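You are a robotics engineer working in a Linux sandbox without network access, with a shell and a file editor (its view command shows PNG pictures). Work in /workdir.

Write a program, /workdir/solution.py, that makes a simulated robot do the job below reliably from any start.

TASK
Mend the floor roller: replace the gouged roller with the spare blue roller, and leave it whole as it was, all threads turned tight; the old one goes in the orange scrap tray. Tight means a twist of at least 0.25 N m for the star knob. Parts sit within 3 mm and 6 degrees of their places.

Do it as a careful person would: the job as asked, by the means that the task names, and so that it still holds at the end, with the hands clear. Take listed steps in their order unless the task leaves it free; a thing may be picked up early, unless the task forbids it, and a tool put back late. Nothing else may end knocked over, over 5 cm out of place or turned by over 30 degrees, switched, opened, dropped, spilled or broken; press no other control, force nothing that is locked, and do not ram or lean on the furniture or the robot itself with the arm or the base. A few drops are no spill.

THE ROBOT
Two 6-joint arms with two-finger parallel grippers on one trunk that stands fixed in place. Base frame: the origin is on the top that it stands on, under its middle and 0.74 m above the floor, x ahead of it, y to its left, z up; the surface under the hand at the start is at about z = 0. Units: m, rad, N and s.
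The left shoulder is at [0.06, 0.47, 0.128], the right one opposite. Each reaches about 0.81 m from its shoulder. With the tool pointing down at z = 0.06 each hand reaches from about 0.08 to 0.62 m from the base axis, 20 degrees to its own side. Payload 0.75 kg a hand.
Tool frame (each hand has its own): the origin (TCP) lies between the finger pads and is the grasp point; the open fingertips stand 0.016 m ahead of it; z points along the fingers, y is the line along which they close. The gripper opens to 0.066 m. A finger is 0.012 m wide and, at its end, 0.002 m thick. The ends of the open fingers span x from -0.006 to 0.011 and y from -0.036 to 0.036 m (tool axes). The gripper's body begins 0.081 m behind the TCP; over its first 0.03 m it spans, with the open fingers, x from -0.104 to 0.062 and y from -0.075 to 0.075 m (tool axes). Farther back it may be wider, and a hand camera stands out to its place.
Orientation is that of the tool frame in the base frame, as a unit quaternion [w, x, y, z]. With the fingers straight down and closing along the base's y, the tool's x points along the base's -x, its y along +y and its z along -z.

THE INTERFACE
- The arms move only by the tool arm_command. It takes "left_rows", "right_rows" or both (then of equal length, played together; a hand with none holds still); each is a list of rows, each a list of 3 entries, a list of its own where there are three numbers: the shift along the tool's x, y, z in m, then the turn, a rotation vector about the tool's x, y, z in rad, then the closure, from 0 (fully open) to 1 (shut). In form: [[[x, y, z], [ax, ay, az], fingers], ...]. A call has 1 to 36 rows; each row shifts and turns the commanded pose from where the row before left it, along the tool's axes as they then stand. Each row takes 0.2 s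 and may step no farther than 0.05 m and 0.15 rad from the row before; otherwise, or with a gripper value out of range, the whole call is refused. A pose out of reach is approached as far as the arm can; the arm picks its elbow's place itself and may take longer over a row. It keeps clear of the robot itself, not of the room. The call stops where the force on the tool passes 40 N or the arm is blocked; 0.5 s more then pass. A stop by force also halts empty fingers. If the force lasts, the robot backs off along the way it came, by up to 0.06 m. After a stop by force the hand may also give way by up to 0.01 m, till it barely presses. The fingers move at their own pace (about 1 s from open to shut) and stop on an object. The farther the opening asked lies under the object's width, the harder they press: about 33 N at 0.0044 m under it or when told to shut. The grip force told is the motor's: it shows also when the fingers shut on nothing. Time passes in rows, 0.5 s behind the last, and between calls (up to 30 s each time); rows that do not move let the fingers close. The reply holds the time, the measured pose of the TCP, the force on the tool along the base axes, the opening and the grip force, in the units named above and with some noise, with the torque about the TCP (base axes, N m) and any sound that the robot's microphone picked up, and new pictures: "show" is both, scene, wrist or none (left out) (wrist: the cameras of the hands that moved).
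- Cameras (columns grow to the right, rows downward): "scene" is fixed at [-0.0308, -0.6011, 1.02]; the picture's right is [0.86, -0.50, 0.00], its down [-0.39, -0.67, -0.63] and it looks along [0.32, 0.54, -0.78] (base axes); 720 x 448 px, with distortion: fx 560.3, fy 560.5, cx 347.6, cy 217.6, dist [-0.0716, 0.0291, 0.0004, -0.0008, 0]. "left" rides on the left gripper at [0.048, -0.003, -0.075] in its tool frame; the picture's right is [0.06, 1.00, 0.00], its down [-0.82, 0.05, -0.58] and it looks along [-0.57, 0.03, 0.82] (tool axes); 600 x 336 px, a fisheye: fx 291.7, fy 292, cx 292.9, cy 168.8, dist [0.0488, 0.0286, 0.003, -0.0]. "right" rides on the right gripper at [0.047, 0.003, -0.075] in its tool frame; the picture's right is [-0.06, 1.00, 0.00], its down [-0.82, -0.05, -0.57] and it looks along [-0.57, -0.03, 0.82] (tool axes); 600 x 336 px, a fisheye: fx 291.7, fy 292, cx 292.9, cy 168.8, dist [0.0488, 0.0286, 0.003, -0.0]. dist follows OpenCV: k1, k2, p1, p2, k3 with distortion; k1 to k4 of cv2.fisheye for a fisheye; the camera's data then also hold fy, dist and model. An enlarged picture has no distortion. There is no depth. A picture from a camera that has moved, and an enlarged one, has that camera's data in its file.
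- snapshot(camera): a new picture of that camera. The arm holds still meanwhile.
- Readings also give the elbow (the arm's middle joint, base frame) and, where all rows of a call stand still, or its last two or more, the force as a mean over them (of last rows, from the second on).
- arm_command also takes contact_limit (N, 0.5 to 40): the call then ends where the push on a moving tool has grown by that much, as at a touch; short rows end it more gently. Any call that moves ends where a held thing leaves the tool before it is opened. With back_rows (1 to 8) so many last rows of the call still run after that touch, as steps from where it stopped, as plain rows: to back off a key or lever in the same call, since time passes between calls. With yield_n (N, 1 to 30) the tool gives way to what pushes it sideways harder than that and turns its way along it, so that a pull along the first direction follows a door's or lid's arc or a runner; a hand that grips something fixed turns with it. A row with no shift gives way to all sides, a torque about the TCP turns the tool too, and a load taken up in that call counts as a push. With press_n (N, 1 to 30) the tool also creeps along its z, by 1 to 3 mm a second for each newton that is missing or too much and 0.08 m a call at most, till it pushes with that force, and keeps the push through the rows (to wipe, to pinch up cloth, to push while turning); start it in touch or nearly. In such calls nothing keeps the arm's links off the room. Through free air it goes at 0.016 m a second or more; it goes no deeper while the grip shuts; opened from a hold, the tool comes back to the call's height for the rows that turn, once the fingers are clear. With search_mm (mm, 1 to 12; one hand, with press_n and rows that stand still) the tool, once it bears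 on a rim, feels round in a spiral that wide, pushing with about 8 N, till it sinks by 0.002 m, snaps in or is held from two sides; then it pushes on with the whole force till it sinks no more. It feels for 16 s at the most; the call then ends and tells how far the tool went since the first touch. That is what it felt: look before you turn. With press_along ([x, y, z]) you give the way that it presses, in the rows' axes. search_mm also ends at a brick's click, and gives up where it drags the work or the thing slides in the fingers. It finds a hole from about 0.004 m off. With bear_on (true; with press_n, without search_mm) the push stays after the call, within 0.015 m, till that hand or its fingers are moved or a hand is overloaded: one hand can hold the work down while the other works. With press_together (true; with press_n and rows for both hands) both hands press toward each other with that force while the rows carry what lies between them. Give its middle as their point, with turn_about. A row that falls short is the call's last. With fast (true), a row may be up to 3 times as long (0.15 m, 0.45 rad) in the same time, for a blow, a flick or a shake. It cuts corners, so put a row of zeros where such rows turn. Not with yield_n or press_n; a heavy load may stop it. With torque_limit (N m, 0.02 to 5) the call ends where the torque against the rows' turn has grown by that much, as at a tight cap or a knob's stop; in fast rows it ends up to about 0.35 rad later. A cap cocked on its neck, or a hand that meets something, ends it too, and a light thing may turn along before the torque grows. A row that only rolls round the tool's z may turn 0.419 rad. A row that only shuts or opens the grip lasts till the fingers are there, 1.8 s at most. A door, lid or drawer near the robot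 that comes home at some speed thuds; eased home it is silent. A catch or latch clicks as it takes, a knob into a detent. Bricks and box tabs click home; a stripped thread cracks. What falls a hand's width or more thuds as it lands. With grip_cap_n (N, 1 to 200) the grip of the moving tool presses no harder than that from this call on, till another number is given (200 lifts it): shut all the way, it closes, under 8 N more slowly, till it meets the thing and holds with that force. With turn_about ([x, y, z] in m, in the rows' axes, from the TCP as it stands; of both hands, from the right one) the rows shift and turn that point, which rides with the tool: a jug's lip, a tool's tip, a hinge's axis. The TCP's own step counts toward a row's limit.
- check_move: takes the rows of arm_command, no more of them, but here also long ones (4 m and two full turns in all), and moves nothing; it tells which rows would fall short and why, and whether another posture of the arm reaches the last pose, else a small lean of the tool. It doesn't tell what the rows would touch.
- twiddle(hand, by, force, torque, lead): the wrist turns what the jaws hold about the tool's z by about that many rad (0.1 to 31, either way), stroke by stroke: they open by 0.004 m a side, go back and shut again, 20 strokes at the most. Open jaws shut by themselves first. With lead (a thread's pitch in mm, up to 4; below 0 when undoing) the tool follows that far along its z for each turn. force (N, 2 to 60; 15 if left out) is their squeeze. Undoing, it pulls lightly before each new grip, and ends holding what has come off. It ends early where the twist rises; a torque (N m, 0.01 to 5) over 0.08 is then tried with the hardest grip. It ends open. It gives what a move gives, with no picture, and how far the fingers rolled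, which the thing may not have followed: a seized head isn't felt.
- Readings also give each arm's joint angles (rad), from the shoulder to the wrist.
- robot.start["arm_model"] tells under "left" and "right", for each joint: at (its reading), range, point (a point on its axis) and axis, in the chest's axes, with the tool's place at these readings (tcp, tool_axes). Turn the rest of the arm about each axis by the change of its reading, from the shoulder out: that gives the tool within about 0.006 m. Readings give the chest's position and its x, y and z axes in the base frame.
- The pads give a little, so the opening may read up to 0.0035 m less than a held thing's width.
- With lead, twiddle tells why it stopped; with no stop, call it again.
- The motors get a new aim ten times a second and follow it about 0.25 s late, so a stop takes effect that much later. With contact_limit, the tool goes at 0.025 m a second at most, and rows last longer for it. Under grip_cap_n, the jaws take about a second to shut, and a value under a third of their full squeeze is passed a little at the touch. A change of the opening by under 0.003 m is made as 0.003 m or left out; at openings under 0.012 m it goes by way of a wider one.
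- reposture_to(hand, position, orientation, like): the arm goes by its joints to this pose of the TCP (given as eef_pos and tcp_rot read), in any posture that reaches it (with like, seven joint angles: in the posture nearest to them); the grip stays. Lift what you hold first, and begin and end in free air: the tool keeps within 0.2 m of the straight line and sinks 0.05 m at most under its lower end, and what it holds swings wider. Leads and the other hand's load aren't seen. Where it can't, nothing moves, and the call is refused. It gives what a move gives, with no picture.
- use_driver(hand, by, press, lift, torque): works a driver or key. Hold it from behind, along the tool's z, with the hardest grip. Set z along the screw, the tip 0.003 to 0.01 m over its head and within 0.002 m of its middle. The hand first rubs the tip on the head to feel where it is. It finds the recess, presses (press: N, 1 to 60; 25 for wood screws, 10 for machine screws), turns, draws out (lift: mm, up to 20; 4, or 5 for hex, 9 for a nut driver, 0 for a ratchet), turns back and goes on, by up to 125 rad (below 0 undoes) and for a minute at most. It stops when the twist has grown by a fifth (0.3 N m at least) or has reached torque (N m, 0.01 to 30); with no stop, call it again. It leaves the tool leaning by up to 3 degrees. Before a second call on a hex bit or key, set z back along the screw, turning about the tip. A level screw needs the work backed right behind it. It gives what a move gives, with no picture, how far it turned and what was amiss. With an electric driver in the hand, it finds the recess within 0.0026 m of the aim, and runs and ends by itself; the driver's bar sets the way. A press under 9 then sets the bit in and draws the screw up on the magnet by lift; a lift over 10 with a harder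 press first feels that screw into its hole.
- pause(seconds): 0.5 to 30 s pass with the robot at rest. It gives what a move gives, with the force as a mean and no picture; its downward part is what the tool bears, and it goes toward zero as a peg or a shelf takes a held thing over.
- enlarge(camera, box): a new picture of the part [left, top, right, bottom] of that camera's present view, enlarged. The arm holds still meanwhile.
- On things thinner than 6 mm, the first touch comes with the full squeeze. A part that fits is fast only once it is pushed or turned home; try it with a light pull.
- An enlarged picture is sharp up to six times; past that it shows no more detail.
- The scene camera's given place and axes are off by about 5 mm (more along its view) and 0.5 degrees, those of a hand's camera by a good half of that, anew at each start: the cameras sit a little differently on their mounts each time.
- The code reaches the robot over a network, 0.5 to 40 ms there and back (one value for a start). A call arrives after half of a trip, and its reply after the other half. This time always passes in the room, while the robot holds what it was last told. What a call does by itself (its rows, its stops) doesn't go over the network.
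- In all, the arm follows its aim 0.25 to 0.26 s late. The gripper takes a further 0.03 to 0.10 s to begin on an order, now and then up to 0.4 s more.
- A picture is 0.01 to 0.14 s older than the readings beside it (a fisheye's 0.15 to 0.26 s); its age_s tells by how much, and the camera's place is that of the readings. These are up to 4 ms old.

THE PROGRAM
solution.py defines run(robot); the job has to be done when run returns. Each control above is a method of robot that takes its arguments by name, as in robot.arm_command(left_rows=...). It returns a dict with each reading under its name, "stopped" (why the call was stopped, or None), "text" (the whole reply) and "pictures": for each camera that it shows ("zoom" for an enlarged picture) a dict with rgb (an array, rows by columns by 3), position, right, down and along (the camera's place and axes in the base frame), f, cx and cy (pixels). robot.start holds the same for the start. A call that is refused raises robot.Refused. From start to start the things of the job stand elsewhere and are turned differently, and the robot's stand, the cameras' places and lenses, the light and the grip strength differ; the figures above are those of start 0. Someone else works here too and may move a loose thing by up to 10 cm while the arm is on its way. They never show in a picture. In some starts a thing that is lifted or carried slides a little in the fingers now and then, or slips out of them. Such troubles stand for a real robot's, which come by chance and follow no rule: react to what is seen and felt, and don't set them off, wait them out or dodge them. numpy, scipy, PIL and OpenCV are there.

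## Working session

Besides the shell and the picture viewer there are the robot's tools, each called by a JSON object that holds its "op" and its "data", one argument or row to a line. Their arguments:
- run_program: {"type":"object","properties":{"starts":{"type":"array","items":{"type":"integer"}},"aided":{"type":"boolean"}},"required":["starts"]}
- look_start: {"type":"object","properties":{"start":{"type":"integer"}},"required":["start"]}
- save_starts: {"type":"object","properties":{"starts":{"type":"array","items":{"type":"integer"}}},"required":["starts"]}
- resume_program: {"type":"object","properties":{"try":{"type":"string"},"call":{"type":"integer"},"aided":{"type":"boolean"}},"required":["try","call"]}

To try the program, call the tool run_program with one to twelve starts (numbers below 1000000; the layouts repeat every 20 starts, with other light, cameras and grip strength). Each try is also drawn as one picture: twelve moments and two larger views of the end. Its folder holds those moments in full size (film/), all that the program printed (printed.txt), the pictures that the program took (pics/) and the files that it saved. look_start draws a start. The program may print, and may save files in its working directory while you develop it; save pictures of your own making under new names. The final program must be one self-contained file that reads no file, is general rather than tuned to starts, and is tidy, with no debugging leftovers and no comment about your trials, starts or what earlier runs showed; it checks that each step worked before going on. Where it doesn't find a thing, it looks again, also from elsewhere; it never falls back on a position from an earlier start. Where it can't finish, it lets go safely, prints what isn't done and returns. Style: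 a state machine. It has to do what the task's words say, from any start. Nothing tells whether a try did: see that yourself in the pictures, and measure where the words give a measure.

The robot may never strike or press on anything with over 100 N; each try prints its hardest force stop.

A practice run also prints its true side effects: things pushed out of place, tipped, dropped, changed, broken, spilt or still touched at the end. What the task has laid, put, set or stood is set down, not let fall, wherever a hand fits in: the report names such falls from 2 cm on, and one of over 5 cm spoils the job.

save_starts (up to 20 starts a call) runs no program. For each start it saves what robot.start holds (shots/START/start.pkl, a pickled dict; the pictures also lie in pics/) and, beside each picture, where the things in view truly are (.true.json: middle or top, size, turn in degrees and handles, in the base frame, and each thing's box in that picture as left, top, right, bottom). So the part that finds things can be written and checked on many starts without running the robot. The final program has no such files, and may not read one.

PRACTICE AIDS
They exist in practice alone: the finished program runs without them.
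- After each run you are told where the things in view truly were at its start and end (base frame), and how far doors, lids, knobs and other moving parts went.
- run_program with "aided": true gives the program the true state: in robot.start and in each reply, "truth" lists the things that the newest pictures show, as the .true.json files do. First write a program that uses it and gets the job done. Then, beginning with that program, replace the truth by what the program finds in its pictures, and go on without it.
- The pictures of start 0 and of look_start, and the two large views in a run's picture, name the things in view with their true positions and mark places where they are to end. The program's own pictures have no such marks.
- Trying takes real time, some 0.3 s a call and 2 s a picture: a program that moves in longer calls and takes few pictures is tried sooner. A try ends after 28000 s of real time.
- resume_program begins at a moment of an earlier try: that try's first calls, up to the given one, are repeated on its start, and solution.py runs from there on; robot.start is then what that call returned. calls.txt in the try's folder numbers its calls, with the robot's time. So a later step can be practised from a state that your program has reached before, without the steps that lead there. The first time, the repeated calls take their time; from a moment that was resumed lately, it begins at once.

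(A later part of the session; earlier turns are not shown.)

```bash
cd /workdir && cat src/f_table.py src/g_parts.py src/h_room.py src/i_place.py
```

```text
# ---------------------------------------------------------------- the table from above

CELL = 0.005
GRID = np.stack(np.meshgrid(np.arange(-0.1, 0.7, CELL), np.arange(-0.7, 0.7, CELL), indexing='ij'), axis=-1)
MIDDLE = (np.abs(GRID[..., 0] - 0.2) < 0.25) & (np.abs(GRID[..., 1]) < 0.35)


def cell_of(points):
    index = np.round((np.asarray(points)[..., :2] - GRID[0, 0]) / CELL).astype(int)
    return tuple(np.moveaxis(np.clip(index, 0, np.array(GRID.shape[:2]) - 1), -1, 0))


def footprint(outline, frame, margin=0.0, cells=GRID):
    """The cells under an outline: a rounded rectangle, given as least x, greatest x, half width and radius."""
    x, y = np.moveaxis((cells - frame[:2, 3]) @ spin(UP * yaw_of(frame))[:2, :2], -1, 0)
    low, high, half, radius = outline
    return np.hypot(x - np.clip(x, low, high), y - np.clip(y, -half, half)) <= radius + margin + 1e-6


def stamp(outline, yaw=0.0, margin=0.0):
    return footprint(outline, placed(0, 0, 0, yaw), margin, np.moveaxis(np.mgrid[-22:23, -22:23], 0, -1) * CELL)


def mean_under(layer, kernel):
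    return cv2.filter2D(layer.astype(np.float32), -1, (kernel / kernel.sum()).astype(np.float32),
                        borderType=cv2.BORDER_CONSTANT)


def peaks(score, floor, apart):
    """Places of the highest scores above a floor, the best first."""
    score = score.copy()
    while score.max() > floor:
        place = GRID[np.unravel_index(score.argmax(), score.shape)]
        yield place
        score[np.linalg.norm(GRID - place, axis=-1) < apart] = floor


class Overview:
    """A picture whose pixels are sorted by material. `covers` lists (shape, frame in the camera's axes, margin)
    for what rides with the camera; `camera` is a function that gives the camera's pose."""

    def __init__(self, view, camera, covers=()):
        self.view, self.camera = view, camera
        pixels = np.stack(np.meshgrid(*(np.arange(0, n, 4) for n in view.size)), axis=-1)
        far = view.rays(pixels).reshape(-1, 3) * 0.3
        clear = np.ones(len(far), bool)
        for shape, frame, margin in covers:
            back = inverse(frame)
            for solid in shape:
                clear &= ~solid.hides(back[:3, 3], carry(back, far), margin)
        self.clear = cv2.resize(clear.reshape(pixels.shape[:2]).astype(np.uint8), tuple(view.size.tolist()))
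        where, seen = self.pixels(0.0)
        table = np.median(view.log[where][seen & MIDDLE], axis=0) if (seen & MIDDLE).any() else 0.0
        red, green, blue = np.moveaxis(view.log - table, -1, 0)
        self.masks = {'bare': (np.abs(red - blue) < 0.2) & (np.abs(red - green) < 0.1) & (green > -0.6) & (green < 0.3),
                      'blue': (blue - red > 0.75) & (blue - green > 0.35),
                      'orange': (red - blue > 0.4) & (red - green > 0.15)}
        self.masks['other'] = ~(self.masks['bare'] | self.masks['blue'] | self.masks['orange'])

    def pixels(self, height):
        """The pixels of the grid's cells at a height, and which of them are in sight."""
        points = np.concatenate([GRID, np.full(GRID.shape[:2] + (1,), height)], axis=-1)
        local = carry(inverse(self.camera()), points)
        u, v = np.moveaxis(np.round(self.view.project(local)).astype(int), -1, 0)
        where = np.clip(v, 0, self.view.size[1] - 1), np.clip(u, 0, self.view.size[0] - 1)
        return where, (where[0] == v) & (where[1] == u) & (local[..., 2] > 0.02) & (self.clear[where] > 0)

    def shows(self, material, height):
        """The cells of the grid that, at this height, lie in line with the material."""
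        where, seen = self.pixels(height)
        return self.masks[material][where] & seen


def bare_table(views, height=0.0):
    return np.any([view.shows('bare', height) for view in views], axis=0)


def stack_likeness(view):
    """From -1 to 1, how much each cell looks like the foot of the column of rollers."""
    return np.min([mean_under(sum(view.shows('blue', z) * 1.0 - view.shows('bare', z) for z in heights) / 3,
                              stamp((0, 0, 0, 0.02))) for heights in ((0.025, 0.05, 0.075), (0.16, 0.185, 0.21))], axis=0)


def find_stacks(views):
    """Likely places of the column of rollers, by views whose aim may be off by some centimetres."""
    scores = [stack_likeness(view) for view in views]
    slack = stamp((0, 0, 0, 0.03)).astype(np.uint8)
    return list(peaks(sum(cv2.dilate(score, slack) + 0.2 * score for score in scores), 0.3, 0.07))[:3]


def find_tray(views):
    """The tray's frame, or None."""
    orange = np.clip(sum(view.shows('orange', 0.02) * 1.0 - view.shows('bare', 0.02) for view in views), -1, 1)
    best = 0.35, None
    for yaw in np.arange(0, 180, 7.5) * DEG:
        score = mean_under(orange, stamp(TRAY, yaw))
        if score.max() > best[0]:
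            best = score.max(), placed(*GRID[score > score.max() - 0.02].mean(axis=0), 0, yaw)
    return best[1]


def find_loose(views, kind, free):
    """Likely frames of a loose part that stands on one of the `free` cells, the likeliest first."""
    material = 'blue' if kind.shape is ROLLER else 'other'
    shown = [view.shows(material, kind.height * 0.6) for view in views]
    belied = sum(view.shows('bare', kind.height * 0.6) * 0.3 for view in views)
    yaws = np.arange(0, 180, 15) * DEG if kind.shape is PLATE else [0.0]
    scores = []
    for yaw in yaws:
        inner = stamp(kind.outline, yaw)
        around = stamp(kind.outline, yaw, 0.035) & ~stamp(kind.outline, yaw, 0.02)
        scores.append(sum(np.maximum(mean_under(s, inner) - 1.5 * mean_under(s, around), 0) for s in shown)
                      - mean_under(belied, inner))
    return [placed(*place, 0, yaws[np.argmax([score[cell_of(place)] for score in scores])])
            for place in itertools.islice(peaks(np.max(scores, axis=0) * free, 0.3, 0.05), 4)]


def relief(views):
    """How high each cell may be built up: to the first height at which some view sees the bare table past it."""
    heights, closed = np.zeros(GRID.shape[:2]), np.ones(GRID.shape[:2], bool)
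    for z in np.arange(0, 0.26, 0.03):
        closed &= ~bare_table(views, z)
        heights[closed] = z + 0.03
    return cv2.morphologyEx(heights, cv2.MORPH_OPEN, np.ones((3, 3), np.uint8))


# ---------------------------------------------------------------- the loose parts

def grasp_pose(tilt, tool_point, part_point):
    """The tool's pose in a part's frame. It leans along the part's x, with the camera on its upper side where the
    tilt is positive and on its lower side where it is negative."""
    return pose(part_point, tool_axes(0 if tilt > 0 else math.pi, tilt)) @ pose(-np.asarray(tool_point, float))


def turns(count):
    return [placed(0, 0, 0, 2 * math.pi * k / count) for k in range(count)]


@dataclasses.dataclass(eq=False)
class Kind:
    shape: list
    height: float
    outline: tuple    # seen from above, as `footprint` takes it
    width: float      # between the fingers
    opening: float    # of the fingers on their way to it
    standoff: float   # the hand's height over its grasp while it looks at it
    grasp: np.ndarray
    turns: list       # frames, in its own, that give the same body
    leeway: float     # how far the hand's heading may be from the handle's while the part is on the axle
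    rims: tuple       # heights at which it may catch on its way down the axle

    @property
    def middle(self):
        return np.array([(self.outline[0] + self.outline[1]) / 2, 0, self.height / 2])

    @property
    def radius(self):
        return math.hypot((self.outline[1] - self.outline[0]) / 2 + self.outline[3], self.outline[2])


ROLLERS = Kind(ROLLER, 0.058, (0, 0, 0, 0.025), 0.05, OPEN, 0.07,
               grasp_pose(50 * DEG, (0.003, 0, 0.008), (0, 0, 0.045)), turns(36), 31 * DEG, (STUD_TOP, POST_TOP))
SPACERS = Kind(SPACER, 0.008, (0, 0, 0, 0.019), 0.038, 0.046, 0.045,
               grasp_pose(-20 * DEG, (0.0055, 0, 0.016), (0, 0, 0.0023)), turns(36), 21 * DEG, (STUD_TOP, POST_TOP))
PLATES = Kind(PLATE, 0.008, (-0.016, 0.058, 0.016, 0), 0.032, 0.046, 0.055,
              grasp_pose(30 * DEG, (-0.0011, 0, 0.016), (0.02, 0, 0.0015)),
              [np.eye(4), placed(PIN_X, 0, 0, math.pi)], 5 * DEG, (STUD_TOP, PIN_TOP))
KNOBS = Kind(KNOB, 0.028, (0, 0, 0, 0.02), 0.038, 0.05, 0.045,
             grasp_pose(-15 * DEG, (0, 0, 0), (0, 0, 0.0225)), turns(6), math.pi, ())


@dataclasses.dataclass(eq=False)
class Part:
    name: str
    kind: Kind
    seat: float                 # the height of its underside on the axle
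    where: str = 'axle'         # or 'table', 'tray', 'hand', 'unknown'
    frame: np.ndarray = None    # on the axle in the jig's axes, else in the base frame
    doubt: float = 0.012        # how far it may be from that frame
    handler: Arm = None         # the arm that put it there


# ---------------------------------------------------------------- keeping clear

def hand_balls(width):
    """Balls (x, y, z, radius) in the tool's axes that fill out the hand."""
    finger = [(0.004, 0.003, 0.008, 0.008), (0.001, 0.008, -0.012, 0.015), (0, 0.016, -0.04, 0.024), (0, 0.02, -0.065, 0.03)]
    balls = [(x, side * (width / 2 + y), z, radius) for x, y, z, radius in finger for side in (1, -1)]
    balls += [(0, y, -0.1, 0.03) for y in (-0.055, 0, 0.055)]
    return np.array(balls + [(0.048, 0, -0.082, 0.022), (-0.085, 0, -0.1, 0.028), (0, 0, -0.135, 0.045)])


def load_balls(kind, hold):
    """The same for a part held at `hold` in the tool's axes."""
    low, high, half, radius = kind.outline
    size = max(half, radius)
    points = [(x, 0, z) for x in (low + half, high - half) for z in (min(size, kind.height) / 2, kind.height / 2)]
    return np.column_stack([carry(hold, points), np.full(len(points), size * 1.1)])


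def arm_balls(arm, q, balls):
    """The hand's balls and those of the forearm in the base frame."""
    tool, points, _ = arm.chain.frames(q + arm.offsets)
    forearm = [np.append(points[3] + (points[2] - points[3]) * s, 0.042) for s in (0, 0.2, 0.4)]
    return np.vstack([np.column_stack([carry(tool, balls[:, :3]), balls[:, 3]]), forearm])


class Obstacles:
    """Distances to what stands on the table, from a map of heights."""

    LEVELS = np.arange(0.01, 0.4, 0.01)

    def __init__(self, heights):
        self.away = CELL * np.stack([cv2.distanceTransform((heights < z - 0.005).astype(np.uint8), cv2.DIST_L2, 5)
                                     for z in self.LEVELS], axis=-1)

    def gap(self, balls):
        above = np.maximum(balls[:, 2:3] - self.LEVELS, 0)
        return float((np.hypot(self.away[cell_of(balls)], above).min(axis=1) - balls[:, 3]).min())


def strain(arm, poses, balls, obstacles):
    """How awkward it is for an arm to work through these tool poses; infinite where it cannot."""
    worst = 0.0
    for tool in poses:
        q = arm.posture(tool)
        room = -1 if q is None else arm.chain.room(q)
        if room < 0.05:
            return math.inf
        crowding = max(0.035 - obstacles.gap(arm_balls(arm, q, balls)), 0) / 0.015
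        worst = max(worst, (max(0.35 - room, 0) / 0.2) ** 2 + crowding ** 3 + 0.1 * q[3] ** 2)
    return worst


def sweep(a, b):
    """Postures from a (left out) to b, with all joints turning evenly."""
    count = max(1, math.ceil(np.max(np.abs(b - a) / [0.07, 0.07, 0.08, 0.12, 0.12, 0.12])))
    return [a + (b - a) * s for s in np.arange(1, count + 1) / count]


def climb(arm, tool, height, pace=0.025):
    """Postures from a pose straight up to a height, as far as they are in reach."""
    out = []
    for step in [tool] + line(tool, shifted(tool, UP * max(height - tool[2, 3], 0)), pace):
        q = arm.posture(step)
        if q is None or arm.chain.room(q) < (0.08 if out else 0.02):
            break
        if not out or np.abs(q - out[-1]).max() > 1e-4:
            out.append(q)
    return out


def route(arm, target, balls, obstacles):
    """Postures that lead straight up, over whatever is in the way, and straight down to the target."""
    best = -math.inf, None
    for height in np.arange(0.0, 0.43, 0.03):
        up, down = climb(arm, arm.tool, height) or [arm.q], climb(arm, target, height)
        if not down:
            raise Setback('a pose is out of the %s arm\'s reach' % arm.name)
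        across = sweep(up[-1], down[-1])
        clouds = np.vstack([arm_balls(arm, q, balls) for q in [up[-1]] + across])
        gap = min(obstacles.gap(clouds), (clouds[:, 2] - clouds[:, 3]).min())
        if gap > best[0] + 0.002:
            best = gap, up[1:] + up[-1:] * (len(up) > 1) + across + down[::-1] * (len(down) > 1)
        if gap > 0.025:
            break
    if best[0] < 0:
        raise Setback('the %s arm has no clear way' % arm.name)
    return best[1]


# ---------------------------------------------------------------- what is known of the workplace

# Outlines and heights, in the jig's frame, of its board, the axle with its rollers, the post and the handle.
JIG_BLOCKS = [((-0.045, 0.2, 0.05, 0), 0.02), ((0, 0, 0, 0.025), 0.23), ((0.03, 0.06, 0.02, 0), 0.225),
              ((0.035, 0.315, 0.03, 0), 0.135)]
MAST_BLOCKS = [((0, 0, 0, 0.045), 0.09), ((-0.03, -0.005, 0, 0.02), 0.17), ((-0.1, -0.035, 0, 0.02), 0.39)]
ARM_BASE = (-0.1, 0.0, 0, 0.09), 0.15
JIG_EXTENT = np.vstack([block((-0.045, 0.2), (-0.05, 0.05), (0,)), block((-0.025, 0.058), (-0.025, 0.025), (STUD_TOP,))])
FOUND = 0.4    # the least share of an outline that lies on edges where the thing is truly there


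class Workplace:
    """The arms, the parts and the table, with the looks that keep the knowledge of them up to date."""

    def __init__(self, robot):
        self.robot = robot
        self.arms = [Arm(robot, 'left'), Arm(robot, 'right')]
        self.calibration = Calibration(self.arms)
        self.knob = Part('star knob', KNOBS, 0.219)
        self.plate = Part('side plate', PLATES, POST_TOP)
        self.roller = Part('outer roller', ROLLERS, 0.152)
        self.spacer = Part('spacer', SPACERS, 0.144)
        self.gouged = Part('gouged roller', ROLLERS, 0.086)
        self.spare = Part('spare roller', ROLLERS, 0.086, 'unknown')
        self.parts = [self.knob, self.plate, self.roller, self.spacer, self.gouged, self.spare]
        for part in self.parts:
            part.frame = placed(0, 0, part.seat)
        self.tray = None
        self.jig_found = False
        self.foreign = np.full(GRID.shape[:2], 0.27)
        self.bare = np.zeros(GRID.shape[:2], bool)

    @property
    def jig(self):
        return self.calibration.jig

    def absolute(self, where, frame):
        """Frames on the axle are kept in the jig's axes, all others in the base frame."""
        return self.jig @ frame if where == 'axle' else frame

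    def spot(self, part):
        return self.absolute(part.where, part.frame)

    def blocks(self, without=()):
        """Outline, frame and height of each known thing on the table."""
        out = [(outline, np.eye(4), top) for outline, top in MAST_BLOCKS]
        out += [(ARM_BASE[0], pose(arm.chain.shoulder), ARM_BASE[1]) for arm in self.arms]
        if self.jig_found and 'axle' not in without:
            out += [(outline, self.jig, top) for outline, top in JIG_BLOCKS]
            out += [(KNOBS.outline, self.jig, self.knob.frame[2, 3] + KNOBS.height)] * (self.knob.where == 'axle')
        if self.tray is not None and 'tray' not in without:
            out.append((TRAY, self.tray, TRAY_RIM))
        return out + [(part.kind.outline, part.frame, part.kind.height + 0.004) for part in self.parts
                      if part.where in ('table', 'tray') and part not in without]

    def taken(self, margin, without=()):
        return np.any([footprint(outline, frame, margin) for outline, frame, _ in self.blocks(without)], axis=0)

    def obstacles(self, without=()):
        heights = self.foreign.copy()
        for outline, frame, top in self.blocks(without):
            heights = np.maximum(heights, footprint(outline, frame, CELL / 2) * top)
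        return Obstacles(heights)

    def chart(self, views):
        """Notes where the table is bare, and the heights of what is none of the known things."""
        self.bare = bare_table(views)
        self.foreign = relief(views) * ~self.taken(0.03)

    # ------------------------------------------------------------ pictures

    def covers(self, arm, load=True):
        """What rides with a hand's camera and may hide things from it."""
        back = inverse(arm.mount)
        out = [(finger_shape(arm.opening), back, 1 * MM)]
        return out + [(arm.load.kind.shape, back @ arm.hold, 1.5 * MM)] if arm.load and load else out

    def overview(self, arm=None):
        """A wide picture from a hand, or else from the scene camera."""
        name = arm.name if arm else 'scene'
        view = View(self.robot.snapshot(camera=name)['pictures'][name])
        if not arm:
            return Overview(view, lambda: view.told)
        q = arm.q.copy()
        return Overview(view, lambda: arm.chain.forward(q + arm.errors[:6]) @ arm.mount,
                        [(shape, frame, 4 * MM) for shape, frame, _ in self.covers(arm)])

    def close_up(self, arm, points, margin=25):
        pixels = arm.lens.project(carry(inverse(arm.camera), points))
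        low = np.clip(pixels.min(axis=0) - margin, 0, arm.lens.size - 60)
        high = np.clip(pixels.max(axis=0) + margin, low + 60, arm.lens.size)
        return View(self.robot.enlarge(camera=arm.name, box=[int(v) for v in (*low, *high)])['pictures']['zoom'])

    def assembly(self, without=None):
        """The roller's frame with the parts that are on its axle."""
        return FRAME + [solid for part in self.parts if part.where == 'axle' and part is not without
                        for solid in moved(part.kind.shape, part.frame, part is not self.knob)]

    # ------------------------------------------------------------ looks

    def sight_fingers(self, arm):
        """Finds where the camera sits on its hand."""
        shape = finger_shape(arm.opening)
        tips = np.vstack([shape[0].corners[:4], shape[2].corners[:4], [-0.015, 0, -0.02]])
        view = self.close_up(arm, carry(arm.tool, tips))
        frame, covariance = self.calibration.expect(lambda: inverse(arm.mount))
        fit = locate(view, shape, frame, 2 * covariance + spread(0.3 * MM, 0.05 * DEG))
        if fit.score > FOUND:
            self.calibration.update(lambda: inverse(arm.mount), fit, spread(0.2 * MM, 0.1 * DEG))
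        return fit.score > FOUND

    def tray_in_place(self, arm):
        view = self.overview(arm)
        astray = view.shows('orange', 0.02) & ~footprint(TRAY, self.tray, 0.02)
        return np.sum(astray | view.shows('bare', 0.02) & footprint(TRAY, self.tray, -0.02)) * CELL ** 2 < 0.0008

    def fit_jig(self, arm, view, without=None):
        frame, covariance = self.calibration.expect(lambda: inverse(arm.camera) @ self.jig)
        return locate(view, self.assembly(without), frame, 2 * covariance + spread(1 * MM, 0.2 * DEG), self.covers(arm))

    def adopt_jig(self, arm, fit):
        at_top = adjoint(pose((0, 0, 0.2)))
        self.calibration.update(lambda: inverse(arm.camera) @ self.jig, fit, at_top @ spread(0.15 * MM, 0.05 * DEG) @ at_top.T)

    def sight_jig(self, arm, without=None):
        """Renews the arm's calibration by the jig; gives the picture, or None where the jig does not show in it."""
        self.calibration.age(arm)
        view = self.close_up(arm, carry(self.jig, JIG_EXTENT), 12)
        fit = self.fit_jig(arm, view, without)
        if fit.score < FOUND:
            return None
        self.adopt_jig(arm, fit)
        return view

    def discover_jig(self, arm, place):
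        """Looks for the jig near a place, whichever way its handle points."""
        self.calibration.place[:2] = place
        view, best = self.close_up(arm, carry(placed(*place), block((-0.2, 0.2), (-0.2, 0.2), (0,)))), (Fit(None), 0.0)
        for yaw in sorted(np.arange(-175, 180, 25) * DEG, key=abs):
            self.calibration.place[3] = yaw
            best = max(best, (self.fit_jig(arm, view), yaw), key=lambda pair: pair[0].score)
            if best[0].score > 0.55:
                break
        self.jig_found = best[0].score > 0.45
        if self.jig_found:
            self.calibration.place[3] = best[1]
            self.adopt_jig(arm, best[0])

    def sight_part(self, arm, part, frame, covariance, view=None):
        """The frame of a part that is expected near `frame`, or None."""
        reach = 2 * math.sqrt(covariance[0, 0])
        extent = np.vstack([solid.corners for solid in part.kind.shape])
        view = view or self.close_up(arm, np.vstack([carry(frame, extent + shift)
                                                     for shift in block((-reach, reach), (-reach, reach), (0,))]))
        back = inverse(arm.camera)
        others = self.covers(arm, part is not arm.load) + [(self.assembly(part), back @ self.jig, -0.3 * MM)]
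        fit = locate(view, part.kind.shape, back @ frame, covariance, others)
        return arm.camera @ fit.frame if fit.score > FOUND else None

    def sight_standing(self, arm, part, frame, doubt):
        """The same for a part that stands on the table or in the tray."""
        yaw = {PLATES: min(3 * DEG + 15 * doubt, 12 * DEG), KNOBS: min(4 * DEG + 25 * doubt, 20 * DEG)}.get(part.kind, 1e-4)
        found = self.sight_part(arm, part, frame, spread([doubt, doubt, 0.5 * MM + 0.3 * doubt], [0.7 * DEG, 0.7 * DEG, yaw]))
        return None if found is None else placed(*found[:3, 3], yaw_of(found))

    def sight_seated(self, arm, part, view=None):
        """The frame in the jig's axes of a part on the axle, or None."""
        lifted, yaw = (3 * MM, 15 * DEG) if part is self.knob else (1 * MM, 0.5 * DEG)
        found = self.sight_part(arm, part, self.jig @ part.frame, spread([1 * MM, 1 * MM, lifted], [DEG, DEG, yaw]), view)
        return None if found is None else inverse(self.jig) @ found

    def sight_load(self, arm):
        """Renews how the part in the hand lies between the fingers."""
        kind = arm.load.kind
        pinch = adjoint(pose(carry(kind.grasp, (0, 0, 0.012))))
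        yaw = {PLATES: 1 * DEG, KNOBS: 5 * DEG}.get(kind, 1e-4)
        found = self.sight_part(arm, arm.load, arm.tool @ arm.hold,
                                pinch @ spread([3 * MM, 0.7 * MM, 3 * MM], [0.7 * DEG, 4 * DEG, yaw]) @ pinch.T)
        if found is not None:
            arm.hold = inverse(arm.tool) @ found
        return found is not None
```

```bash
cd /workdir && cat src/b_vision.py; cat dev/debug.py; cat dev/mk.sh dev/build.sh dev/lg.sh dev/ed.py; ls dev
```

```text
# ---------------------------------------------------------------- pictures

# How a material differs from what lies round it, as weights on log(red, green, blue).
CONTRAST = {'blue': (-0.7, 0.0, 0.7), 'unblue': (0.7, 0.0, -0.7), 'bright': (0.5, 0.5, 0.5),
            'dark': (-0.8, -0.5, -0.2), 'orange': (0.8, 0.2, -0.5), 'any': None}
LOOKS = list(CONTRAST)


class View:
    """A picture with its lens."""

    def __init__(self, picture):
        self.rgb = np.asarray(picture['rgb'])
        self.size = np.array(self.rgb.shape[1::-1])
        self.told = pose(picture['position'],
                         Rotation.from_matrix(np.column_stack([picture[k] for k in ('right', 'down', 'along')])).as_matrix())
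        self.focal = np.array([picture['f'], picture.get('fy', picture['f'])])
        self.centre = np.array([picture['cx'], picture['cy']])
        self.fisheye = picture.get('model') == 'fisheye'
        self.lens = np.asarray(picture.get('dist', np.zeros(5)), float)
        smooth = cv2.GaussianBlur(self.rgb.astype(np.float32), (0, 0), 0.9)
        self.log = np.log(smooth + 0.25 * float(np.median(smooth)) + 6)

    def project(self, points):
        """Pixels of points given in the camera's axes."""
        k = self.lens
        off = np.hypot(points[..., 0], points[..., 1]) + 1e-9
        if self.fisheye:
            a = np.minimum(np.arctan2(off, points[..., 2]), 1.6)
            radius = a * (1 + k[0] * a ** 2 + k[1] * a ** 4 + k[2] * a ** 6 + k[3] * a ** 8)
        else:
            a = off / np.maximum(points[..., 2], 1e-4)
            near = np.minimum(a, 1.2)
            radius = a * (1 + k[0] * near ** 2 + k[1] * near ** 4)
        return self.centre + self.focal * points[..., :2] * (radius / off)[..., None]

    def rays(self, pixels):
        """Directions, in the camera's axes, of pixels."""
        flat = (np.asarray(pixels, float) - self.centre) / self.focal
        angles = np.linspace(0, 1.45, 600)
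        along = np.column_stack([np.sin(angles), 0 * angles, np.cos(angles)])
        table = (self.project(along)[:, 0] - self.centre[0]) / self.focal[0]
        a = np.interp(np.linalg.norm(flat, axis=-1), table, angles)[..., None]
        return np.concatenate([unit(flat) * np.sin(a), np.cos(a)], axis=-1)

    def inside(self, pixels, margin=3):
        return np.all((pixels >= margin) & (pixels <= self.size - 1 - margin), axis=-1)

    def sample(self, pixels):
        """Log colours at pixels."""
        flat = pixels.reshape(len(pixels), -1, 2).astype(np.float32)
        out = cv2.remap(self.log, flat, None, cv2.INTER_LINEAR, borderMode=cv2.BORDER_REPLICATE)
        return out.reshape(pixels.shape[:-1] + (3,))


def contrast(step, look):
    """How well a change of colour (inner less outer side) suits a material's edge."""
    weights = CONTRAST[look]
    if weights is None:
        grey = step.mean(axis=-1, keepdims=True)
        return np.linalg.norm(step - 0.6 * grey, axis=-1) * 1.2
    return np.maximum(step @ np.array(weights, np.float32), 0)


# ---------------------------------------------------------------- shapes

class Solid:
    """A convex solid. It hides what lies behind it; with a look, its edges are sought in pictures."""

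    def __init__(self, corners, look=None, creases=False):
        self.corners = np.asarray(corners, float)
        self.look, self.creases = look, creases
        hull = ConvexHull(self.corners)
        self.planes = np.unique(hull.equations.round(6), axis=0)
        self.middle = self.corners.mean(axis=0)
        self.radius = np.linalg.norm(self.corners - self.middle, axis=1).max()
        face, side = np.nonzero(hull.neighbors > np.arange(len(hull.simplices))[:, None])
        ends = np.column_stack([hull.simplices[face, (side + 1) % 3], hull.simplices[face, (side + 2) % 3]])
        normals = np.stack([hull.equations[face, :3], hull.equations[hull.neighbors[face, side], :3]], axis=1)
        bend = np.sum(normals[:, 0] * normals[:, 1], axis=1)
        real = bend < 0.99999
        self.ends, self.normals, self.sharp = self.corners[ends[real]], normals[real], bend[real] < 0.3

    def edges(self, eye):
        """Its visible edges: their ends, the way out of the solid, and their look."""
        front = np.einsum('nij,nj->ni', self.normals, eye - self.ends[:, 0]) > 0
        outline = front[:, 0] != front[:, 1]
        found = [(self.ends[outline], self.normals[outline].sum(axis=1), self.look)]
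        if self.creases:
            crease = front.all(axis=1) & self.sharp
            found.append((self.ends[crease], self.normals[crease, 0] - self.normals[crease, 1], 'any'))
        return found

    def hides(self, eye, points, grow=-0.2 * MM):
        way = points - eye
        reach = np.clip(way @ (self.middle - eye) / np.sum(way * way, axis=1), 0, 1)
        near = np.linalg.norm(eye + way * reach[:, None] - self.middle, axis=1) < self.radius + abs(grow)
        hidden = np.zeros(len(points), bool)
        if near.any():
            rate = way[near] @ self.planes[:, :3].T
            rate[np.abs(rate) < 1e-12] = 1e-12
            cross = (grow - self.planes[:, 3] - self.planes[:, :3] @ eye) / rate
            enter = np.where(rate < 0, cross, 0).max(axis=1)
            leave = np.where(rate > 0, cross, 1).min(axis=1)
            hidden[near] = enter < np.minimum(leave, 1)
        return hidden


class Mark:
    """A closed line on an upper face, such as the rim of a hole; its look is that of its inner side."""

    def __init__(self, points, look):
        self.corners = np.asarray(points, float)
        self.look = look
        self.ends = np.stack([self.corners, np.roll(self.corners, -1, axis=0)], axis=1)

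    def edges(self, eye):
        count = len(self.ends) if eye[2] > self.corners[0, 2] else 0
        outward = self.ends.mean(axis=1) - self.corners.mean(axis=0)
        return [(self.ends[:count], unit(outward[:count]), self.look)]

    def hides(self, eye, points, grow=0.0):
        return np.zeros(len(points), bool)


def ring(radius, z, x=0.0, y=0.0, count=40):
    a = np.linspace(0, 2 * math.pi, count, endpoint=False)
    return np.column_stack([x + radius * np.cos(a), y + radius * np.sin(a), np.full(count, z)])


def cylinder(radius, low, high, chamfer=0.0, x=0.0, count=40):
    rings = [(radius, low + chamfer), (radius, high - chamfer)]
    if chamfer:
        rings += [(radius - chamfer, low), (radius - chamfer, high)]
    return np.vstack([ring(r, z, x, 0.0, count) for r, z in rings])


def block(xs, ys, zs):
    return np.array([[x, y, z] for x in xs for y in ys for z in zs])


# ---------------------------------------------------------------- fitting a shape to a picture

class Outline:
    """Points along the edges of a shape that a camera should see, with the shape at `frame` in its axes.

    `others` lists (shape, frame in the camera's axes, margin) for what else may hide it."""

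    def __init__(self, view, shape, frame, others=(), spacing=5.0):
        eye = inverse(frame)[:3, 3]
        found = [(ends, out, look, index) for index, solid in enumerate(shape) if solid.look
                 for ends, out, look in solid.edges(eye) if len(ends)]
        ends, out = (np.concatenate([f[k] for f in found]) for k in (0, 1))
        look = np.concatenate([np.full(len(f[0]), LOOKS.index(f[2])) for f in found])
        owner = np.concatenate([np.full(len(f[0]), f[3]) for f in found])
        pieces = np.ceil(np.linalg.norm(ends[:, 1] - ends[:, 0], axis=1) / (6 * MM)).astype(int)
        edge = np.repeat(np.arange(len(ends)), pieces)
        part = np.arange(len(edge)) - np.repeat(np.cumsum(pieces) - pieces, pieces)
        step = (ends[edge, 1] - ends[edge, 0]) / pieces[edge, None]
        begin = ends[edge, 0] + step * part[:, None]
        a, b = view.project(carry(frame, begin)), view.project(carry(frame, begin + step))
        length = np.linalg.norm(b - a, axis=1) * (view.inside(a, -40) & view.inside(b, -40))
        total = np.cumsum(length)
        at = np.arange(spacing / 2, total[-1], spacing)
        pick = np.searchsorted(total, at)
        points = begin[pick] + step[pick] * (1 - (total[pick] - at) / length[pick])[:, None]
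        edge = edge[pick]
        seen = carry(frame, points)
        keep = view.inside(view.project(seen))
        for index, solid in enumerate(shape):
            test = keep & (owner[edge] != index)
            keep[test] = ~solid.hides(eye, points[test])
        for other, where, margin in others:
            back = inverse(where)
            for solid in other:
                keep[keep] = ~solid.hides(back[:3, 3], carry(back, seen[keep]), margin)
        self.view, self.points, edge = view, points[keep], edge[keep]
        self.along, self.out = unit(ends[edge, 1] - ends[edge, 0]), out[edge]
        self.look, self.owner = look[edge], owner[edge]

    def lay(self, frame):
        """Pixels, outward normals and the pixels' derivatives by a twist of the shape."""
        seen, tiny = carry(frame, self.points), 1e-5
        pixels = self.view.project(seen)
        by_shift = np.stack([(self.view.project(seen + tiny * axis) - pixels) / tiny for axis in frame[:3, :3].T], axis=2)
        tangent = unit(np.einsum('nij,nj->ni', by_shift, self.along))
        normals = np.column_stack([-tangent[:, 1], tangent[:, 0]])
        normals *= np.where(np.einsum('ni,nij,nj->n', normals, by_shift, self.out) < 0, -1, 1)[:, None]
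        return pixels, normals, np.concatenate([by_shift, np.cross(self.points[:, None], by_shift)], axis=2)

    def match(self, pixels, normals, width):
        """For each point, the offset of the likeliest edge across it, and that edge's strength (0 to 1)."""
        offsets = np.arange(-math.ceil(2.5 * width) - 2, math.ceil(2.5 * width) + 3)
        tangent = np.column_stack([normals[:, 1], -normals[:, 0]])
        line = pixels[:, None] + normals[:, None] * offsets[:, None]
        colours = sum(self.view.sample(line + tangent[:, None] * t) for t in (-2.0, 0.0, 2.0)) / 3
        steps, offsets = colours[:, :-2] - colours[:, 2:], offsets[1:-1]
        answer = np.zeros(steps.shape[:2])
        for index in np.unique(self.look):
            answer[self.look == index] = contrast(steps[self.look == index], LOOKS[index])
        left, mid, right = answer[:, :-2], answer[:, 1:-1], answer[:, 2:]
        strength = mid ** 2 / (mid ** 2 + 0.07 ** 2) * ((mid >= left) & (mid > right))
        place = offsets[1:-1] + np.clip(0.5 * (left - right) / np.minimum(left + right - 2 * mid, -1e-6), -0.5, 0.5)
        best = np.argmax(strength * np.sqrt(mid) * np.exp(-0.5 * (place / width) ** 2), axis=1)
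        rows = np.arange(len(best))
        return place[rows, best], strength[rows, best]


class Fit:
    """Where a shape was found: its frame in the camera's axes, the information (inverse covariance) of a twist of
    it, and the share of its outline that lies on edges."""

    def __init__(self, frame, information=np.zeros((6, 6)), score=0.0, count=0):
        self.frame, self.information, self.score, self.count = frame, information, score, count


def refine(view, shape, frame, prior, covariance, others=(), widths=(4, 3, 2, 1.5, 1.2, 1.2)):
    """Pulls the shape's outline from `frame` onto the picture's edges, held loosely to the prior."""
    stiffness = np.linalg.inv(covariance)
    for turn, width in enumerate(widths):
        if turn % 2 == 0:
            outline = Outline(view, shape, frame, others)
            count = len(outline.points)
            if count < 12:
                return Fit(frame)
        pixels, normals, slopes = outline.lay(frame)
        offset, strength = outline.match(pixels, normals, width)
        rows = np.einsum('ni,nij->nj', normals, slopes)
        pull, step = difference(frame, prior), np.zeros(6)
        for _ in range(4):
            weight = strength / (1 + ((offset - rows @ step) / (0.6 * width)) ** 2) ** 2
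            information = (rows.T * weight) @ rows * min(1.0, 80 / count) / 0.6 ** 2
            step = np.linalg.solve(information + stiffness,
                                   (rows.T * weight) @ offset * min(1.0, 80 / count) / 0.6 ** 2 + stiffness @ pull)
        frame = frame @ nudge(step)
    score = float(np.mean(strength * np.exp(-0.5 * ((offset - rows @ step) / 1.2) ** 2)))
    return Fit(frame, information, score, count)


def edge_maps(view, looks, reach):
    """Edge strength by look and direction (16 of them), smeared over `reach` pixels, at half size."""
    small = cv2.resize(view.log, None, fx=0.5, fy=0.5, interpolation=cv2.INTER_AREA)
    dx, dy = (cv2.Sobel(small, cv2.CV_32F, *order, scale=0.25) for order in ((1, 0), (0, 1)))
    size = max(1, round(reach / 2))
    disc = cv2.getStructuringElement(cv2.MORPH_ELLIPSE, (2 * size + 1,) * 2)
    maps = np.zeros((len(LOOKS), 16) + small.shape[:2], np.float32)
    for index in looks:
        answers = np.stack([contrast(-dx * math.cos(a) - dy * math.sin(a), LOOKS[index])
                            for a in np.arange(16) * math.pi / 8])
        answers *= (answers / (answers.max(axis=0) + 1e-6)) ** 8
        for direction, answer in enumerate(answers):
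            strength = (answer ** 2 / (answer ** 2 + 0.12 ** 2)).astype(np.float32)
            maps[index, direction] = cv2.GaussianBlur(cv2.dilate(strength, disc), (0, 0), 0.7 * size)
    return maps


def locate(view, shape, prior, covariance, others=()):
    """Finds a shape whose frame in the camera's axes is known as roughly as `covariance` says."""
    outline = Outline(view, shape, prior, others)
    if len(outline.points) < 12:
        return Fit(prior)
    slopes = outline.lay(prior)[2]
    blur = math.sqrt(np.mean(np.einsum('nij,jk,nik->n', slopes, covariance, slopes)))
    guesses = [prior]
    if blur > 3:
        outline = Outline(view, shape, prior, others, spacing=5.0 * max(1, len(outline.points) / 160))
        pixels, normals, slopes = outline.lay(prior)
        direction = np.round(np.arctan2(normals[:, 1], normals[:, 0]) * 8 / math.pi).astype(int) % 16
        maps = edge_maps(view, np.unique(outline.look), np.clip(blur / 8, 2, 5))
        slopes, root = slopes.reshape(-1, 6).astype(np.float32), np.linalg.cholesky(covariance)
        chance = np.random.default_rng(0)

        def rate(draws):
            moved = ((pixels.astype(np.float32).ravel() + (draws @ root.T).astype(np.float32) @ slopes.T) / 2).astype(int)
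            u, v = np.clip(moved[:, 0::2], 0, maps.shape[3] - 1), np.clip(moved[:, 1::2], 0, maps.shape[2] - 1)
            return maps[outline.look, direction, v, u].mean(axis=1) - 0.002 * np.sum(draws ** 2, axis=1)

        draws = chance.normal(size=(int(np.clip(150 * blur, 1000, 8000)), 6)) * 1.2
        draws = draws[np.argsort(-rate(draws))[:16]]
        for scale in np.geomspace(0.5, min(0.1, 2 / blur), 7):
            trials = draws[:, None] + chance.normal(size=(len(draws), 80, 6)) * scale
            trials[:, 0] = draws
            marks = rate(trials.reshape(-1, 6)).reshape(len(draws), -1)
            draws = trials[np.arange(len(draws)), marks.argmax(axis=1)]
        twists = []
        for twist in draws[np.argsort(-marks.max(axis=1))] @ root.T:
            if len(twists) < 3 and all(np.abs(slopes @ (twist - t)).mean() > 2 for t in twists):
                twists.append(twist)
        guesses += [prior @ nudge(twist) for twist in twists]
    fits = [refine(view, shape, guess, prior, covariance, others) for guess in guesses]
    return max(fits, key=lambda fit: fit.score)


# ---- development hooks
import pickle as _pickle, time as _time
_LOG=open('log.txt','w',buffering=1);_N=[0];_TRUTH={};_CALLS=[0]
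np.set_printoptions(suppress=True,linewidth=220,precision=4)
def log(*a): print('[%d]'%_CALLS[0],*a,file=_LOG)
class _Spy:
    def __init__(s,r): s._r=r;s.start=r.start;s.Refused=r.Refused
    def __getattr__(s,k):
        f=getattr(s._r,k)
        def g(**kw):
            _CALLS[0]+=1
            r=f(**kw)
            if 'truth' in r: _TRUTH.update({(t['name'],round(t['centre'][2],2) if t['name'] in ('blue roller','spacer') else 0):t for t in r['truth']})
            extra=[l for l in r['text'].split('\n') if not l.startswith(('left_','right_','chest','t:','left joints','right joints')) and 'times; it has' not in l]
            if extra or r['stopped']: log('   reply',k,r.get('t'),r['stopped'],extra)
            return r
        return g
def _draw(view,items,gamma=0.7):
    im=np.ascontiguousarray((255*(view.rgb[:,:,::-1]/255.)**gamma).astype(np.uint8))
    for shape,frame,others in items:
        o=Outline(view,shape,frame,others)
        if len(o.points)==0: continue
        px,n,_=o.lay(frame);off,st=o.match(px,n,1.2)
        for p,d,s in zip(px,off,st):
            cv2.circle(im,tuple(int(round(v*16)) for v in p),16,(0,255,0) if abs(d)<1.2 and s>0.4 else (0,0,255),-1,cv2.LINE_AA,4)
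    return im
_locate=locate
def locate(view,shape,prior,covariance,others=(),**kw):
    f=_locate(view,shape,prior,covariance,others,**kw);_N[0]+=1
    name=next((k for k,v in globals().items() if v is shape),'fingers' if len(shape)==4 else 'jig')
    d=difference(prior,f.frame)
    log('   fit',_N[0],name,'score %.2f n %d'%(f.score,f.count),'moved',(d[:3]*1e3).round(1),(d[3:]/DEG).round(1))
    im=_draw(view,[(shape,f.frame,others)]);cv2.putText(im,'%d c%d %s %.2f'%(_N[0],_CALLS[0],name,f.score),(5,20),0,0.7,(0,255,255),2)
    cv2.imwrite('fit%03d.jpg'%_N[0],im,[1,85])
    return f
def rep(a,tag='',target=None,point=(0,0,0)):
    T=a.tool;s=''
    if target is not None: s='miss %s %s'%(((carry(T,point)-carry(target,point))*1e3).round(1),(spin_vector(T[:3,:3]@target[:3,:3].T)/DEG).round(1))
    log(tag,a.name,'t',a.reply['t'],'tcp',(T[:3,3]*1e3).round(1),s,'lead',((a.aim-a.q)*1e3).round(0),'F',a.force,'M',a.moment,'w %.1f g %.0f'%(a.opening*1e3,a.squeeze))
_play=Arm.play
def _p(a,aims,rest=0,**o):
    r=_play(a,aims,rest,**o)
    last=[x for x in aims if not np.isscalar(x)]
    import sys;f=sys._getframe(1)
    while f and not isinstance(f.f_locals.get('self'),Job): f=f.f_back
    T=a.tool;W=getattr(a,'_want',None);s=''
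    if W is not None and last:
        W=a.chain.forward(W+a.offsets);s='miss %s %s'%(((T[:3,3]-W[:3,3])*1e3).round(1),(spin_vector(T[:3,:3]@W[:3,:3].T)/DEG).round(1))
    if a.load and _JOB: s+=' held %s'%((inverse(_JOB[0].site.jig)@T@a.hold)[:3,3]*1e3).round(1)
    log(' ',f.f_code.co_name if f else '',a.name[0],len(aims),'t %.0f'%a.reply['t'],(T[:3,3]*1e3).round(0),s,'lead',((a.aim-a.q)*1e3).round(0),'F',a.force.round(0),'Mz',a.moment[2],'w %.1f g %.0f'%(a.opening*1e3,a.squeeze))
    return r
Arm.play=_p
_drive=Arm.drive
def _d(a,postures,rest=0,**o):
    a._want=([x for x in postures if not np.isscalar(x)] or [None])[-1]
    return _drive(a,postures,rest,**o)
Arm.drive=_d
_JOB=[];_KINDS={'R':ROLLERS,'S':SPACERS,'P':PLATES,'K':KNOBS}
class _P(_pickle.Pickler):
    def persistent_id(s,o):
        if isinstance(o,_Spy): return 'robot'
        if isinstance(o,Kind): return next(k for k,v in _KINDS.items() if v is o)
        if isinstance(o,View): return 'lens'+next(a.name for a in _JOB[0].site.arms if a.lens is o)
        if isinstance(o,type) and globals().get(o.__name__) is o and o.__name__[0].isupper(): return 'cls'+o.__name__
        if isinstance(o,dict) and 'text' in o and 't' in o: return 'reply'
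def _dump(job,name):
    import io,zlib;b=io.BytesIO()
    lens={a.name:{k:v for k,v in vars(a.lens).items() if k not in ('rgb','log')} for a in job.site.arms}
    _P(b).dump(job);_pickle.dump((name,_CALLS[0],_N[0],lens,zlib.compress(b.getvalue())),open('s%03d_%s.pkl'%(_CALLS[0],name),'wb'))
def _load(blob,robot):
    import io,zlib
    name,_CALLS[0],_N[0],lens,z=_pickle.loads(blob)
    class U(_pickle.Unpickler):
        def persistent_load(s,k):
            if k=='robot': return robot
            if k=='reply': return robot.start
            if k.startswith('cls'): return globals()[k[3:]]
            if k.startswith('lens'): v=View.__new__(View);vars(v).update(lens[k[4:]]);return v
            return _KINDS[k]
    return U(io.BytesIO(zlib.decompress(z))).load(),name
def _wrap(name):
    f=getattr(Job,name)
    def g(job):
        if name in ('plan','bring','find','grasp','thread_on','screw','recover','search','start_thread','tighten'):
            try: _dump(job,name)
            except Exception as e: log('dump failed',repr(e))
        log('==',name,*([job.part.name,'->',job.goal] if job.moves else []),job.arm.name,'t %.0f'%max(a.reply.get('t',0) for a in job.site.arms),'cpu %.0f'%_time.process_time())
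        if _STOP and _STOP(job,name): print('dev stop at',name);return None
        try: r=f(job)
        except Exception as e: log('   !!',repr(e));raise
        if name in ('survey',): log('   jig',job.site.calibration.place,'tray',job.site.tray[:2,3],'spare',job.site.spare.frame[:2,3],'err',[(a.errors[:6]/DEG).round(1) for a in job.site.arms])
        if name=='plan' and job.moves: log('   take',job.part.frame[:3,3],'%.0f'%(yaw_of(job.part.frame)/DEG),'put',job.target[:3,3],'%.0f'%(yaw_of(job.target)/DEG),job.arm.name)
        if job.arm.load and name in ('bring','grasp'): d=difference(inverse(job.part.kind.grasp),job.arm.hold);log('   hold',(d[:3]*1e3).round(1),(d[3:]/DEG).round(1))
        return r
    g.__name__=name;setattr(Job,name,g)
for _n in 'begin survey search plan find grasp lift bring set_down thread_on release check unscrew start_thread screw tighten recover finish give_up search_axle search_tray right_up'.split():
    if hasattr(Job,_n): _wrap(_n)
_seated=Workplace.sight_seated
def _ss(site,arm,part,*a,**k):
    r=_seated(site,arm,part,*a,**k)
    if r is not None: log('   seated',part.name,(r[:3,3]*1e3).round(1),'tilt',(r[:2,2]/DEG).round(1),'yaw %.0f'%(yaw_of(r)/DEG))
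    return r
Workplace.sight_seated=_ss
_STOP=globals().get('_STOP');_RESUME=globals().get('_RESUME')
def run(robot):
    t=_time.time();robot=_Spy(robot)
    try:
        if _RESUME:
            import base64;job,name=_load(base64.b64decode(_RESUME),robot)
        else: job,name=Job(robot),'begin'
        _JOB[:]=[job];job.run(getattr(job,name))
    except Exception as e:
        import traceback; log(traceback.format_exc()); print('CRASH',repr(e)[:200],[(f.name,f.lineno) for f in traceback.extract_tb(e.__traceback__)][-3:])
    finally: print('real %.0f s, calls %d'%(_time.time()-t,_CALLS[0]))
#!/bin/bash
# mk.sh [stop-expression of job,name] [resume pickle]
cd /workdir; : > /tmp/extra.py
[ -n "$1" ] && echo "_STOP=lambda job,name: $1" >> /tmp/extra.py
[ -n "$2" ] && echo "_RESUME='$(base64 -w0 $2)'" >> /tmp/extra.py
dev/build.sh /tmp/extra.py
#!/bin/bash
# build.sh [extra main file] : dev build ; build.sh final : clean build
cd /workdir
if [ "$1" = final ]; then cat src/*.py > solution.py
elif [ -n "$1" ]; then cat src/*.py "$@" dev/debug.py > solution.py
else cat src/*.py dev/debug.py > solution.py; fi
python3 -m py_compile solution.py && wc -l solution.py
#!/bin/bash
# lg.sh run from to [grep -v pattern]
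awk -F'[][]' -v a=$2 -v b=$3 '$2>=a && $2<=b' /workdir/runs/$1/log.txt | grep -v "reply snapshot" | grep -Ev "${4:-@@@}" | sed 's/\. / /g; s/\.\]/]/g; s/  */ /g; s/\[ /[/g; s/ \]/]/g' | cut -c1-${W:-170}
def edit(path,*pairs):
    path='/workdir/'+path;s=open(path).read()
    for a,b in pairs:
        assert s.count(a)>=1,(path,a)
        s=s.replace(a,b)
    open(path,'w').write(s)
def between(path,a,b,new):
    path='/workdir/'+path;s=open(path).read();i=s.index(a);j=s.index(b,i) if b else len(s)
    open(path,'w').write(s[:i]+new+s[j:])
F.pkl
P.pkl
build.sh
bundle.py
cal1.pkl
cal2.pkl
debug.py
draw.py
ed.py
exp_base.py
lg.sh
mk.sh
model0.py
mont.py
t1.py
t2.py
t3.py
t4.py
t5.py
t6.py
t7.py
t8.py
t9.py
tools.py
x1.py
x2.py
x3.py
x4.py
x5.py
x_common.py
```

```bash
cd /workdir && cat /tmp/extra.py | cut -c1-300 | head -40; W=220 dev/lg.sh 014_start41 270 302; sed -n 1,40p runs/014_start41/printed.txt | cut -c1-300
```

```text
_RESUME='gASVHEUAAAAAAAAojAVzY3Jld5RL8EsufZQojARsZWZ0lH2UKIwEc2l6ZZSMFm51bXB5Ll9jb3JlLm11bHRpYXJyYXmUjAxfcmVjb25zdHJ1Y3SUk5SMBW51bXB5lIwHbmRhcnJheZSTlEsAhZRDAWKUh5RSlChLAUsChZRoCIwFZHR5cGWUk5SMAmk4lImIh5RSlChLA4wBPJROTk5K/////0r/////SwB0lGKJQxBYAgAAAAAAAFABAAAAAAAAlHSUYowEdG9sZJRoB2gKSwCFlGgMh5RSlCh
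[270] go_back l 11 t 515 [247 98 243] miss [0.1 -0.7 -0.8] [-0.4 0.1 -0.5] lead [5 1 -23 -11 13 10] F [-4 11 -6] Mz -0.04 w 50.2 g 0
[271] screw l 1 t 516 [247 98 243] lead [3 -2 -18 -5 9 3] F [-2 5 1] Mz 0.01 w 38.3 g 32
[272] screw l 20 t 521 [248 99 244] miss [1.3 -0 1.9] [-0.2 0.2 1.2] lead [1 -1 -12 -3 1 -20] F [-6 9 -1] Mz 0.14 w 38.3 g 33
[273] go_back l 11 t 524 [247 98 242] miss [0.2 -0.5 -0.8] [-0.2 0.3 -0.3] lead [6 -2 -19 -14 8 11] F [-3 10 -6] Mz -0.09 w 50.5 g 0
[274] screw l 1 t 525 [247 98 243] lead [5 -5 -14 -9 2 8] F [-1 4 -0] Mz -0.06 w 38.3 g 33
[275] screw l 20 t 530 [248 99 243] miss [1.4 0.2 1.4] [-0 0.2 0.6] lead [2 -4 -10 -2 -3 -9] F [-6 9 -1] Mz 0.12 w 38.3 g 33
[276] go_back l 11 t 533 [247 99 242] miss [0.3 -0.1 -0.7] [-0.2 -0.2 -0.3] lead [3 1 -23 -5 10 7] F [-3 10 -5] Mz -0.09 w 50.5 g 0
[277] fit 51 KNOB score 0.70 n 236 moved [0.2 0.8 -0.1] [-0.1 -0 12.5]
[277] seated star knob [0.8 0.2 219.9] tilt [0 0.1] yaw -47
[278] screw l 1 t 535 [247 98 242] lead [3 0 -22 -5 10 7] F [-4 8 -1] Mz -0.01 w 38.3 g 33
[279] screw l 20 t 539 [249 100 243] miss [2.3 0.9 1.9] [-0.1 0.2 1.1] lead [5 -1 -13 -3 0 -15] F [-6 8 -1] Mz 0.12 w 38.3 g 32
[280] go_back l 11 t 542 [247 98 241] miss [0.5 -0.8 -0.8] [-0.3 0.2 -0.4] lead [7 -2 -19 -13 10 12] F [-3 9 -6] Mz -0.07 w 50.5 g 0
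[281] screw l 1 t 543 [247 98 242] lead [5 -4 -15 -8 5 9] F [-2 8 1] Mz 0.01 w 38.3 g 33
[282] screw l 20 t 548 [249 99 242] miss [2 0.6 1.8] [-0.3 0.1 0.7] lead [4 -1 -13 -5 1 -7] F [-6 7 0] Mz 0.12 w 38.3 g 33
[283] go_back l 11 t 551 [246 98 241] miss [-0.5 -0.6 -0.7] [-0.5 0.1 -0.5] lead [4 3 -25 -13 14 10] F [-3 10 -6] Mz -0.06 w 50.5 g 0
[284] screw l 1 t 552 [247 98 241] lead [3 -1 -20 -6 8 5] F [-4 9 1] Mz -0.04 w 38.3 g 33
[285] screw l 20 t 557 [249 99 242] miss [2.2 0.7 1.8] [-0.1 0.1 0.9] lead [4 -2 -11 -2 -2 -13] F [-5 8 0] Mz 0.15 w 38.3 g 33
[286] go_back l 11 t 560 [247 98 241] miss [0.1 -0.6 -0.4] [-0.2 0.1 -0.3] lead [4 -2 -18 -10 6 9] F [-4 11 -6] Mz -0.09 w 50.2 g 0
[287] fit 52 KNOB score 0.75 n 219 moved [0.3 0.4 -0.4] [-0.1 -0 15.3]
[287] seated star knob [0.5 -0.1 218.6] tilt [0 0.1] yaw -44
[288] screw l 1 t 562 [247 98 242] lead [4 -2 -18 -9 7 9] F [-1 5 -0] Mz -0.02 w 38.3 g 33
[289] reply arm_command 563.6 stopped in row 6 (left hand): the torque grew by the amount asked; the commanded pose is now the measured one ['stopped in row 6 (left hand): the torque grew by the amount asked; the command
[289] screw l 20 t 564 [247 100 242] miss [0.6 1.7 2.4] [-0.2 0.7 90.1] lead [0 0 0 0 0 0] F [-1 6 1] Mz -0.27 w 38.3 g 33
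[290] screw l 2 t 565 [247 101 242] miss [-0.1 0.3 -0] [-0.1 0.1 0.9] lead [-0 -2 -0 -1 -2 -15] F [-2 4 -3] Mz -0.05 w 50.5 g 0
[291] go_back l 5 t 566 [247 98 249] miss [0.6 -0.5 7] [-0.9 -0.8 1.5] lead [-8 -17 9 14 -5 -35] F [5 -11 3] Mz 0.0 w 50.5 g 0
[291] == release star knob -> axle left t 566 cpu 3
[292] release l 2 t 567 [248 99 249] miss [1.1 0.4 0.6] [-0.2 -0 1.3] lead [-2 -15 -0 4 -3 -24] F [2 -4 -2] Mz -0.05 w 50.5 g 0
[293] release l 4 t 569 [249 100 301] miss [0.8 1.4 6.2] [-0.8 -0.6 1.3] lead [-3 8 -12 9 3 -24] F [-4 9 -8] Mz -0.03 w 50.5 g 0
[293] == check star knob -> axle left t 569 cpu 3
[294] fit 53 jig score 0.56 n 979 moved [0.1 -0.3 0.3] [0 0.2 -0]
[295] fit 54 KNOB score 0.62 n 217 moved [-0.6 0 -0.1] [-1 1.3 -13.8]
[295] seated star knob [-0.3 0.6 218.9] tilt [1.4 -0.8] yaw -73
[295] == finish left t 569 cpu 3
[296] fit 55 KNOB score 0.62 n 217 moved [-0.6 0.1 -0.2] [-0.9 1.2 -13.8]
[296] seated star knob [-0.3 0.6 218.8] tilt [1.3 -0.7] yaw -73
[298] _finish l 8 t 573 [246 97 238] miss [-0.4 -1 -4.1] [0.5 0.3 -0.4] lead [-4 -5 -0 2 -4 -7] F [0 -2 5] Mz 0.02 w 50.5 g 0
[299] _finish l 1 t 574 [247 98 237] lead [-1 -5 -2 6 -2 2] F [2 -2 8] Mz 0.0 w 37.0 g 33
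[300] X start {'centre': [0.25, 0.1, 0.233], 'yaw': -103.0, 'tilt': 0}
[301] _finish l 1 t 575 [247 99 238] miss [0.9 0.5 -4.5] [0.7 0 0.2] lead [-4 -32 -19 9 2 -14] F [2 -6 -8] Mz 0.07 w 37.0 g 33
[301] X 1.5 hand -1.3 lead [9 2 -14] M [-0.27 -0.24 0.07] w 0.037 
[302] _finish l 1 t 576 [248 100 238] miss [1.7 2 -3.6] [0.5 0.5 1.3] lead [3 -29 -21 3 1 -26] F [2 -5 -7] Mz 0.35 w 37.0 g 33
[302] X 3.0 hand -1.7 lead [3 1 -26] M [-0.16 -0.43 0.35] w 0.037 
real 368 s, calls 333
```

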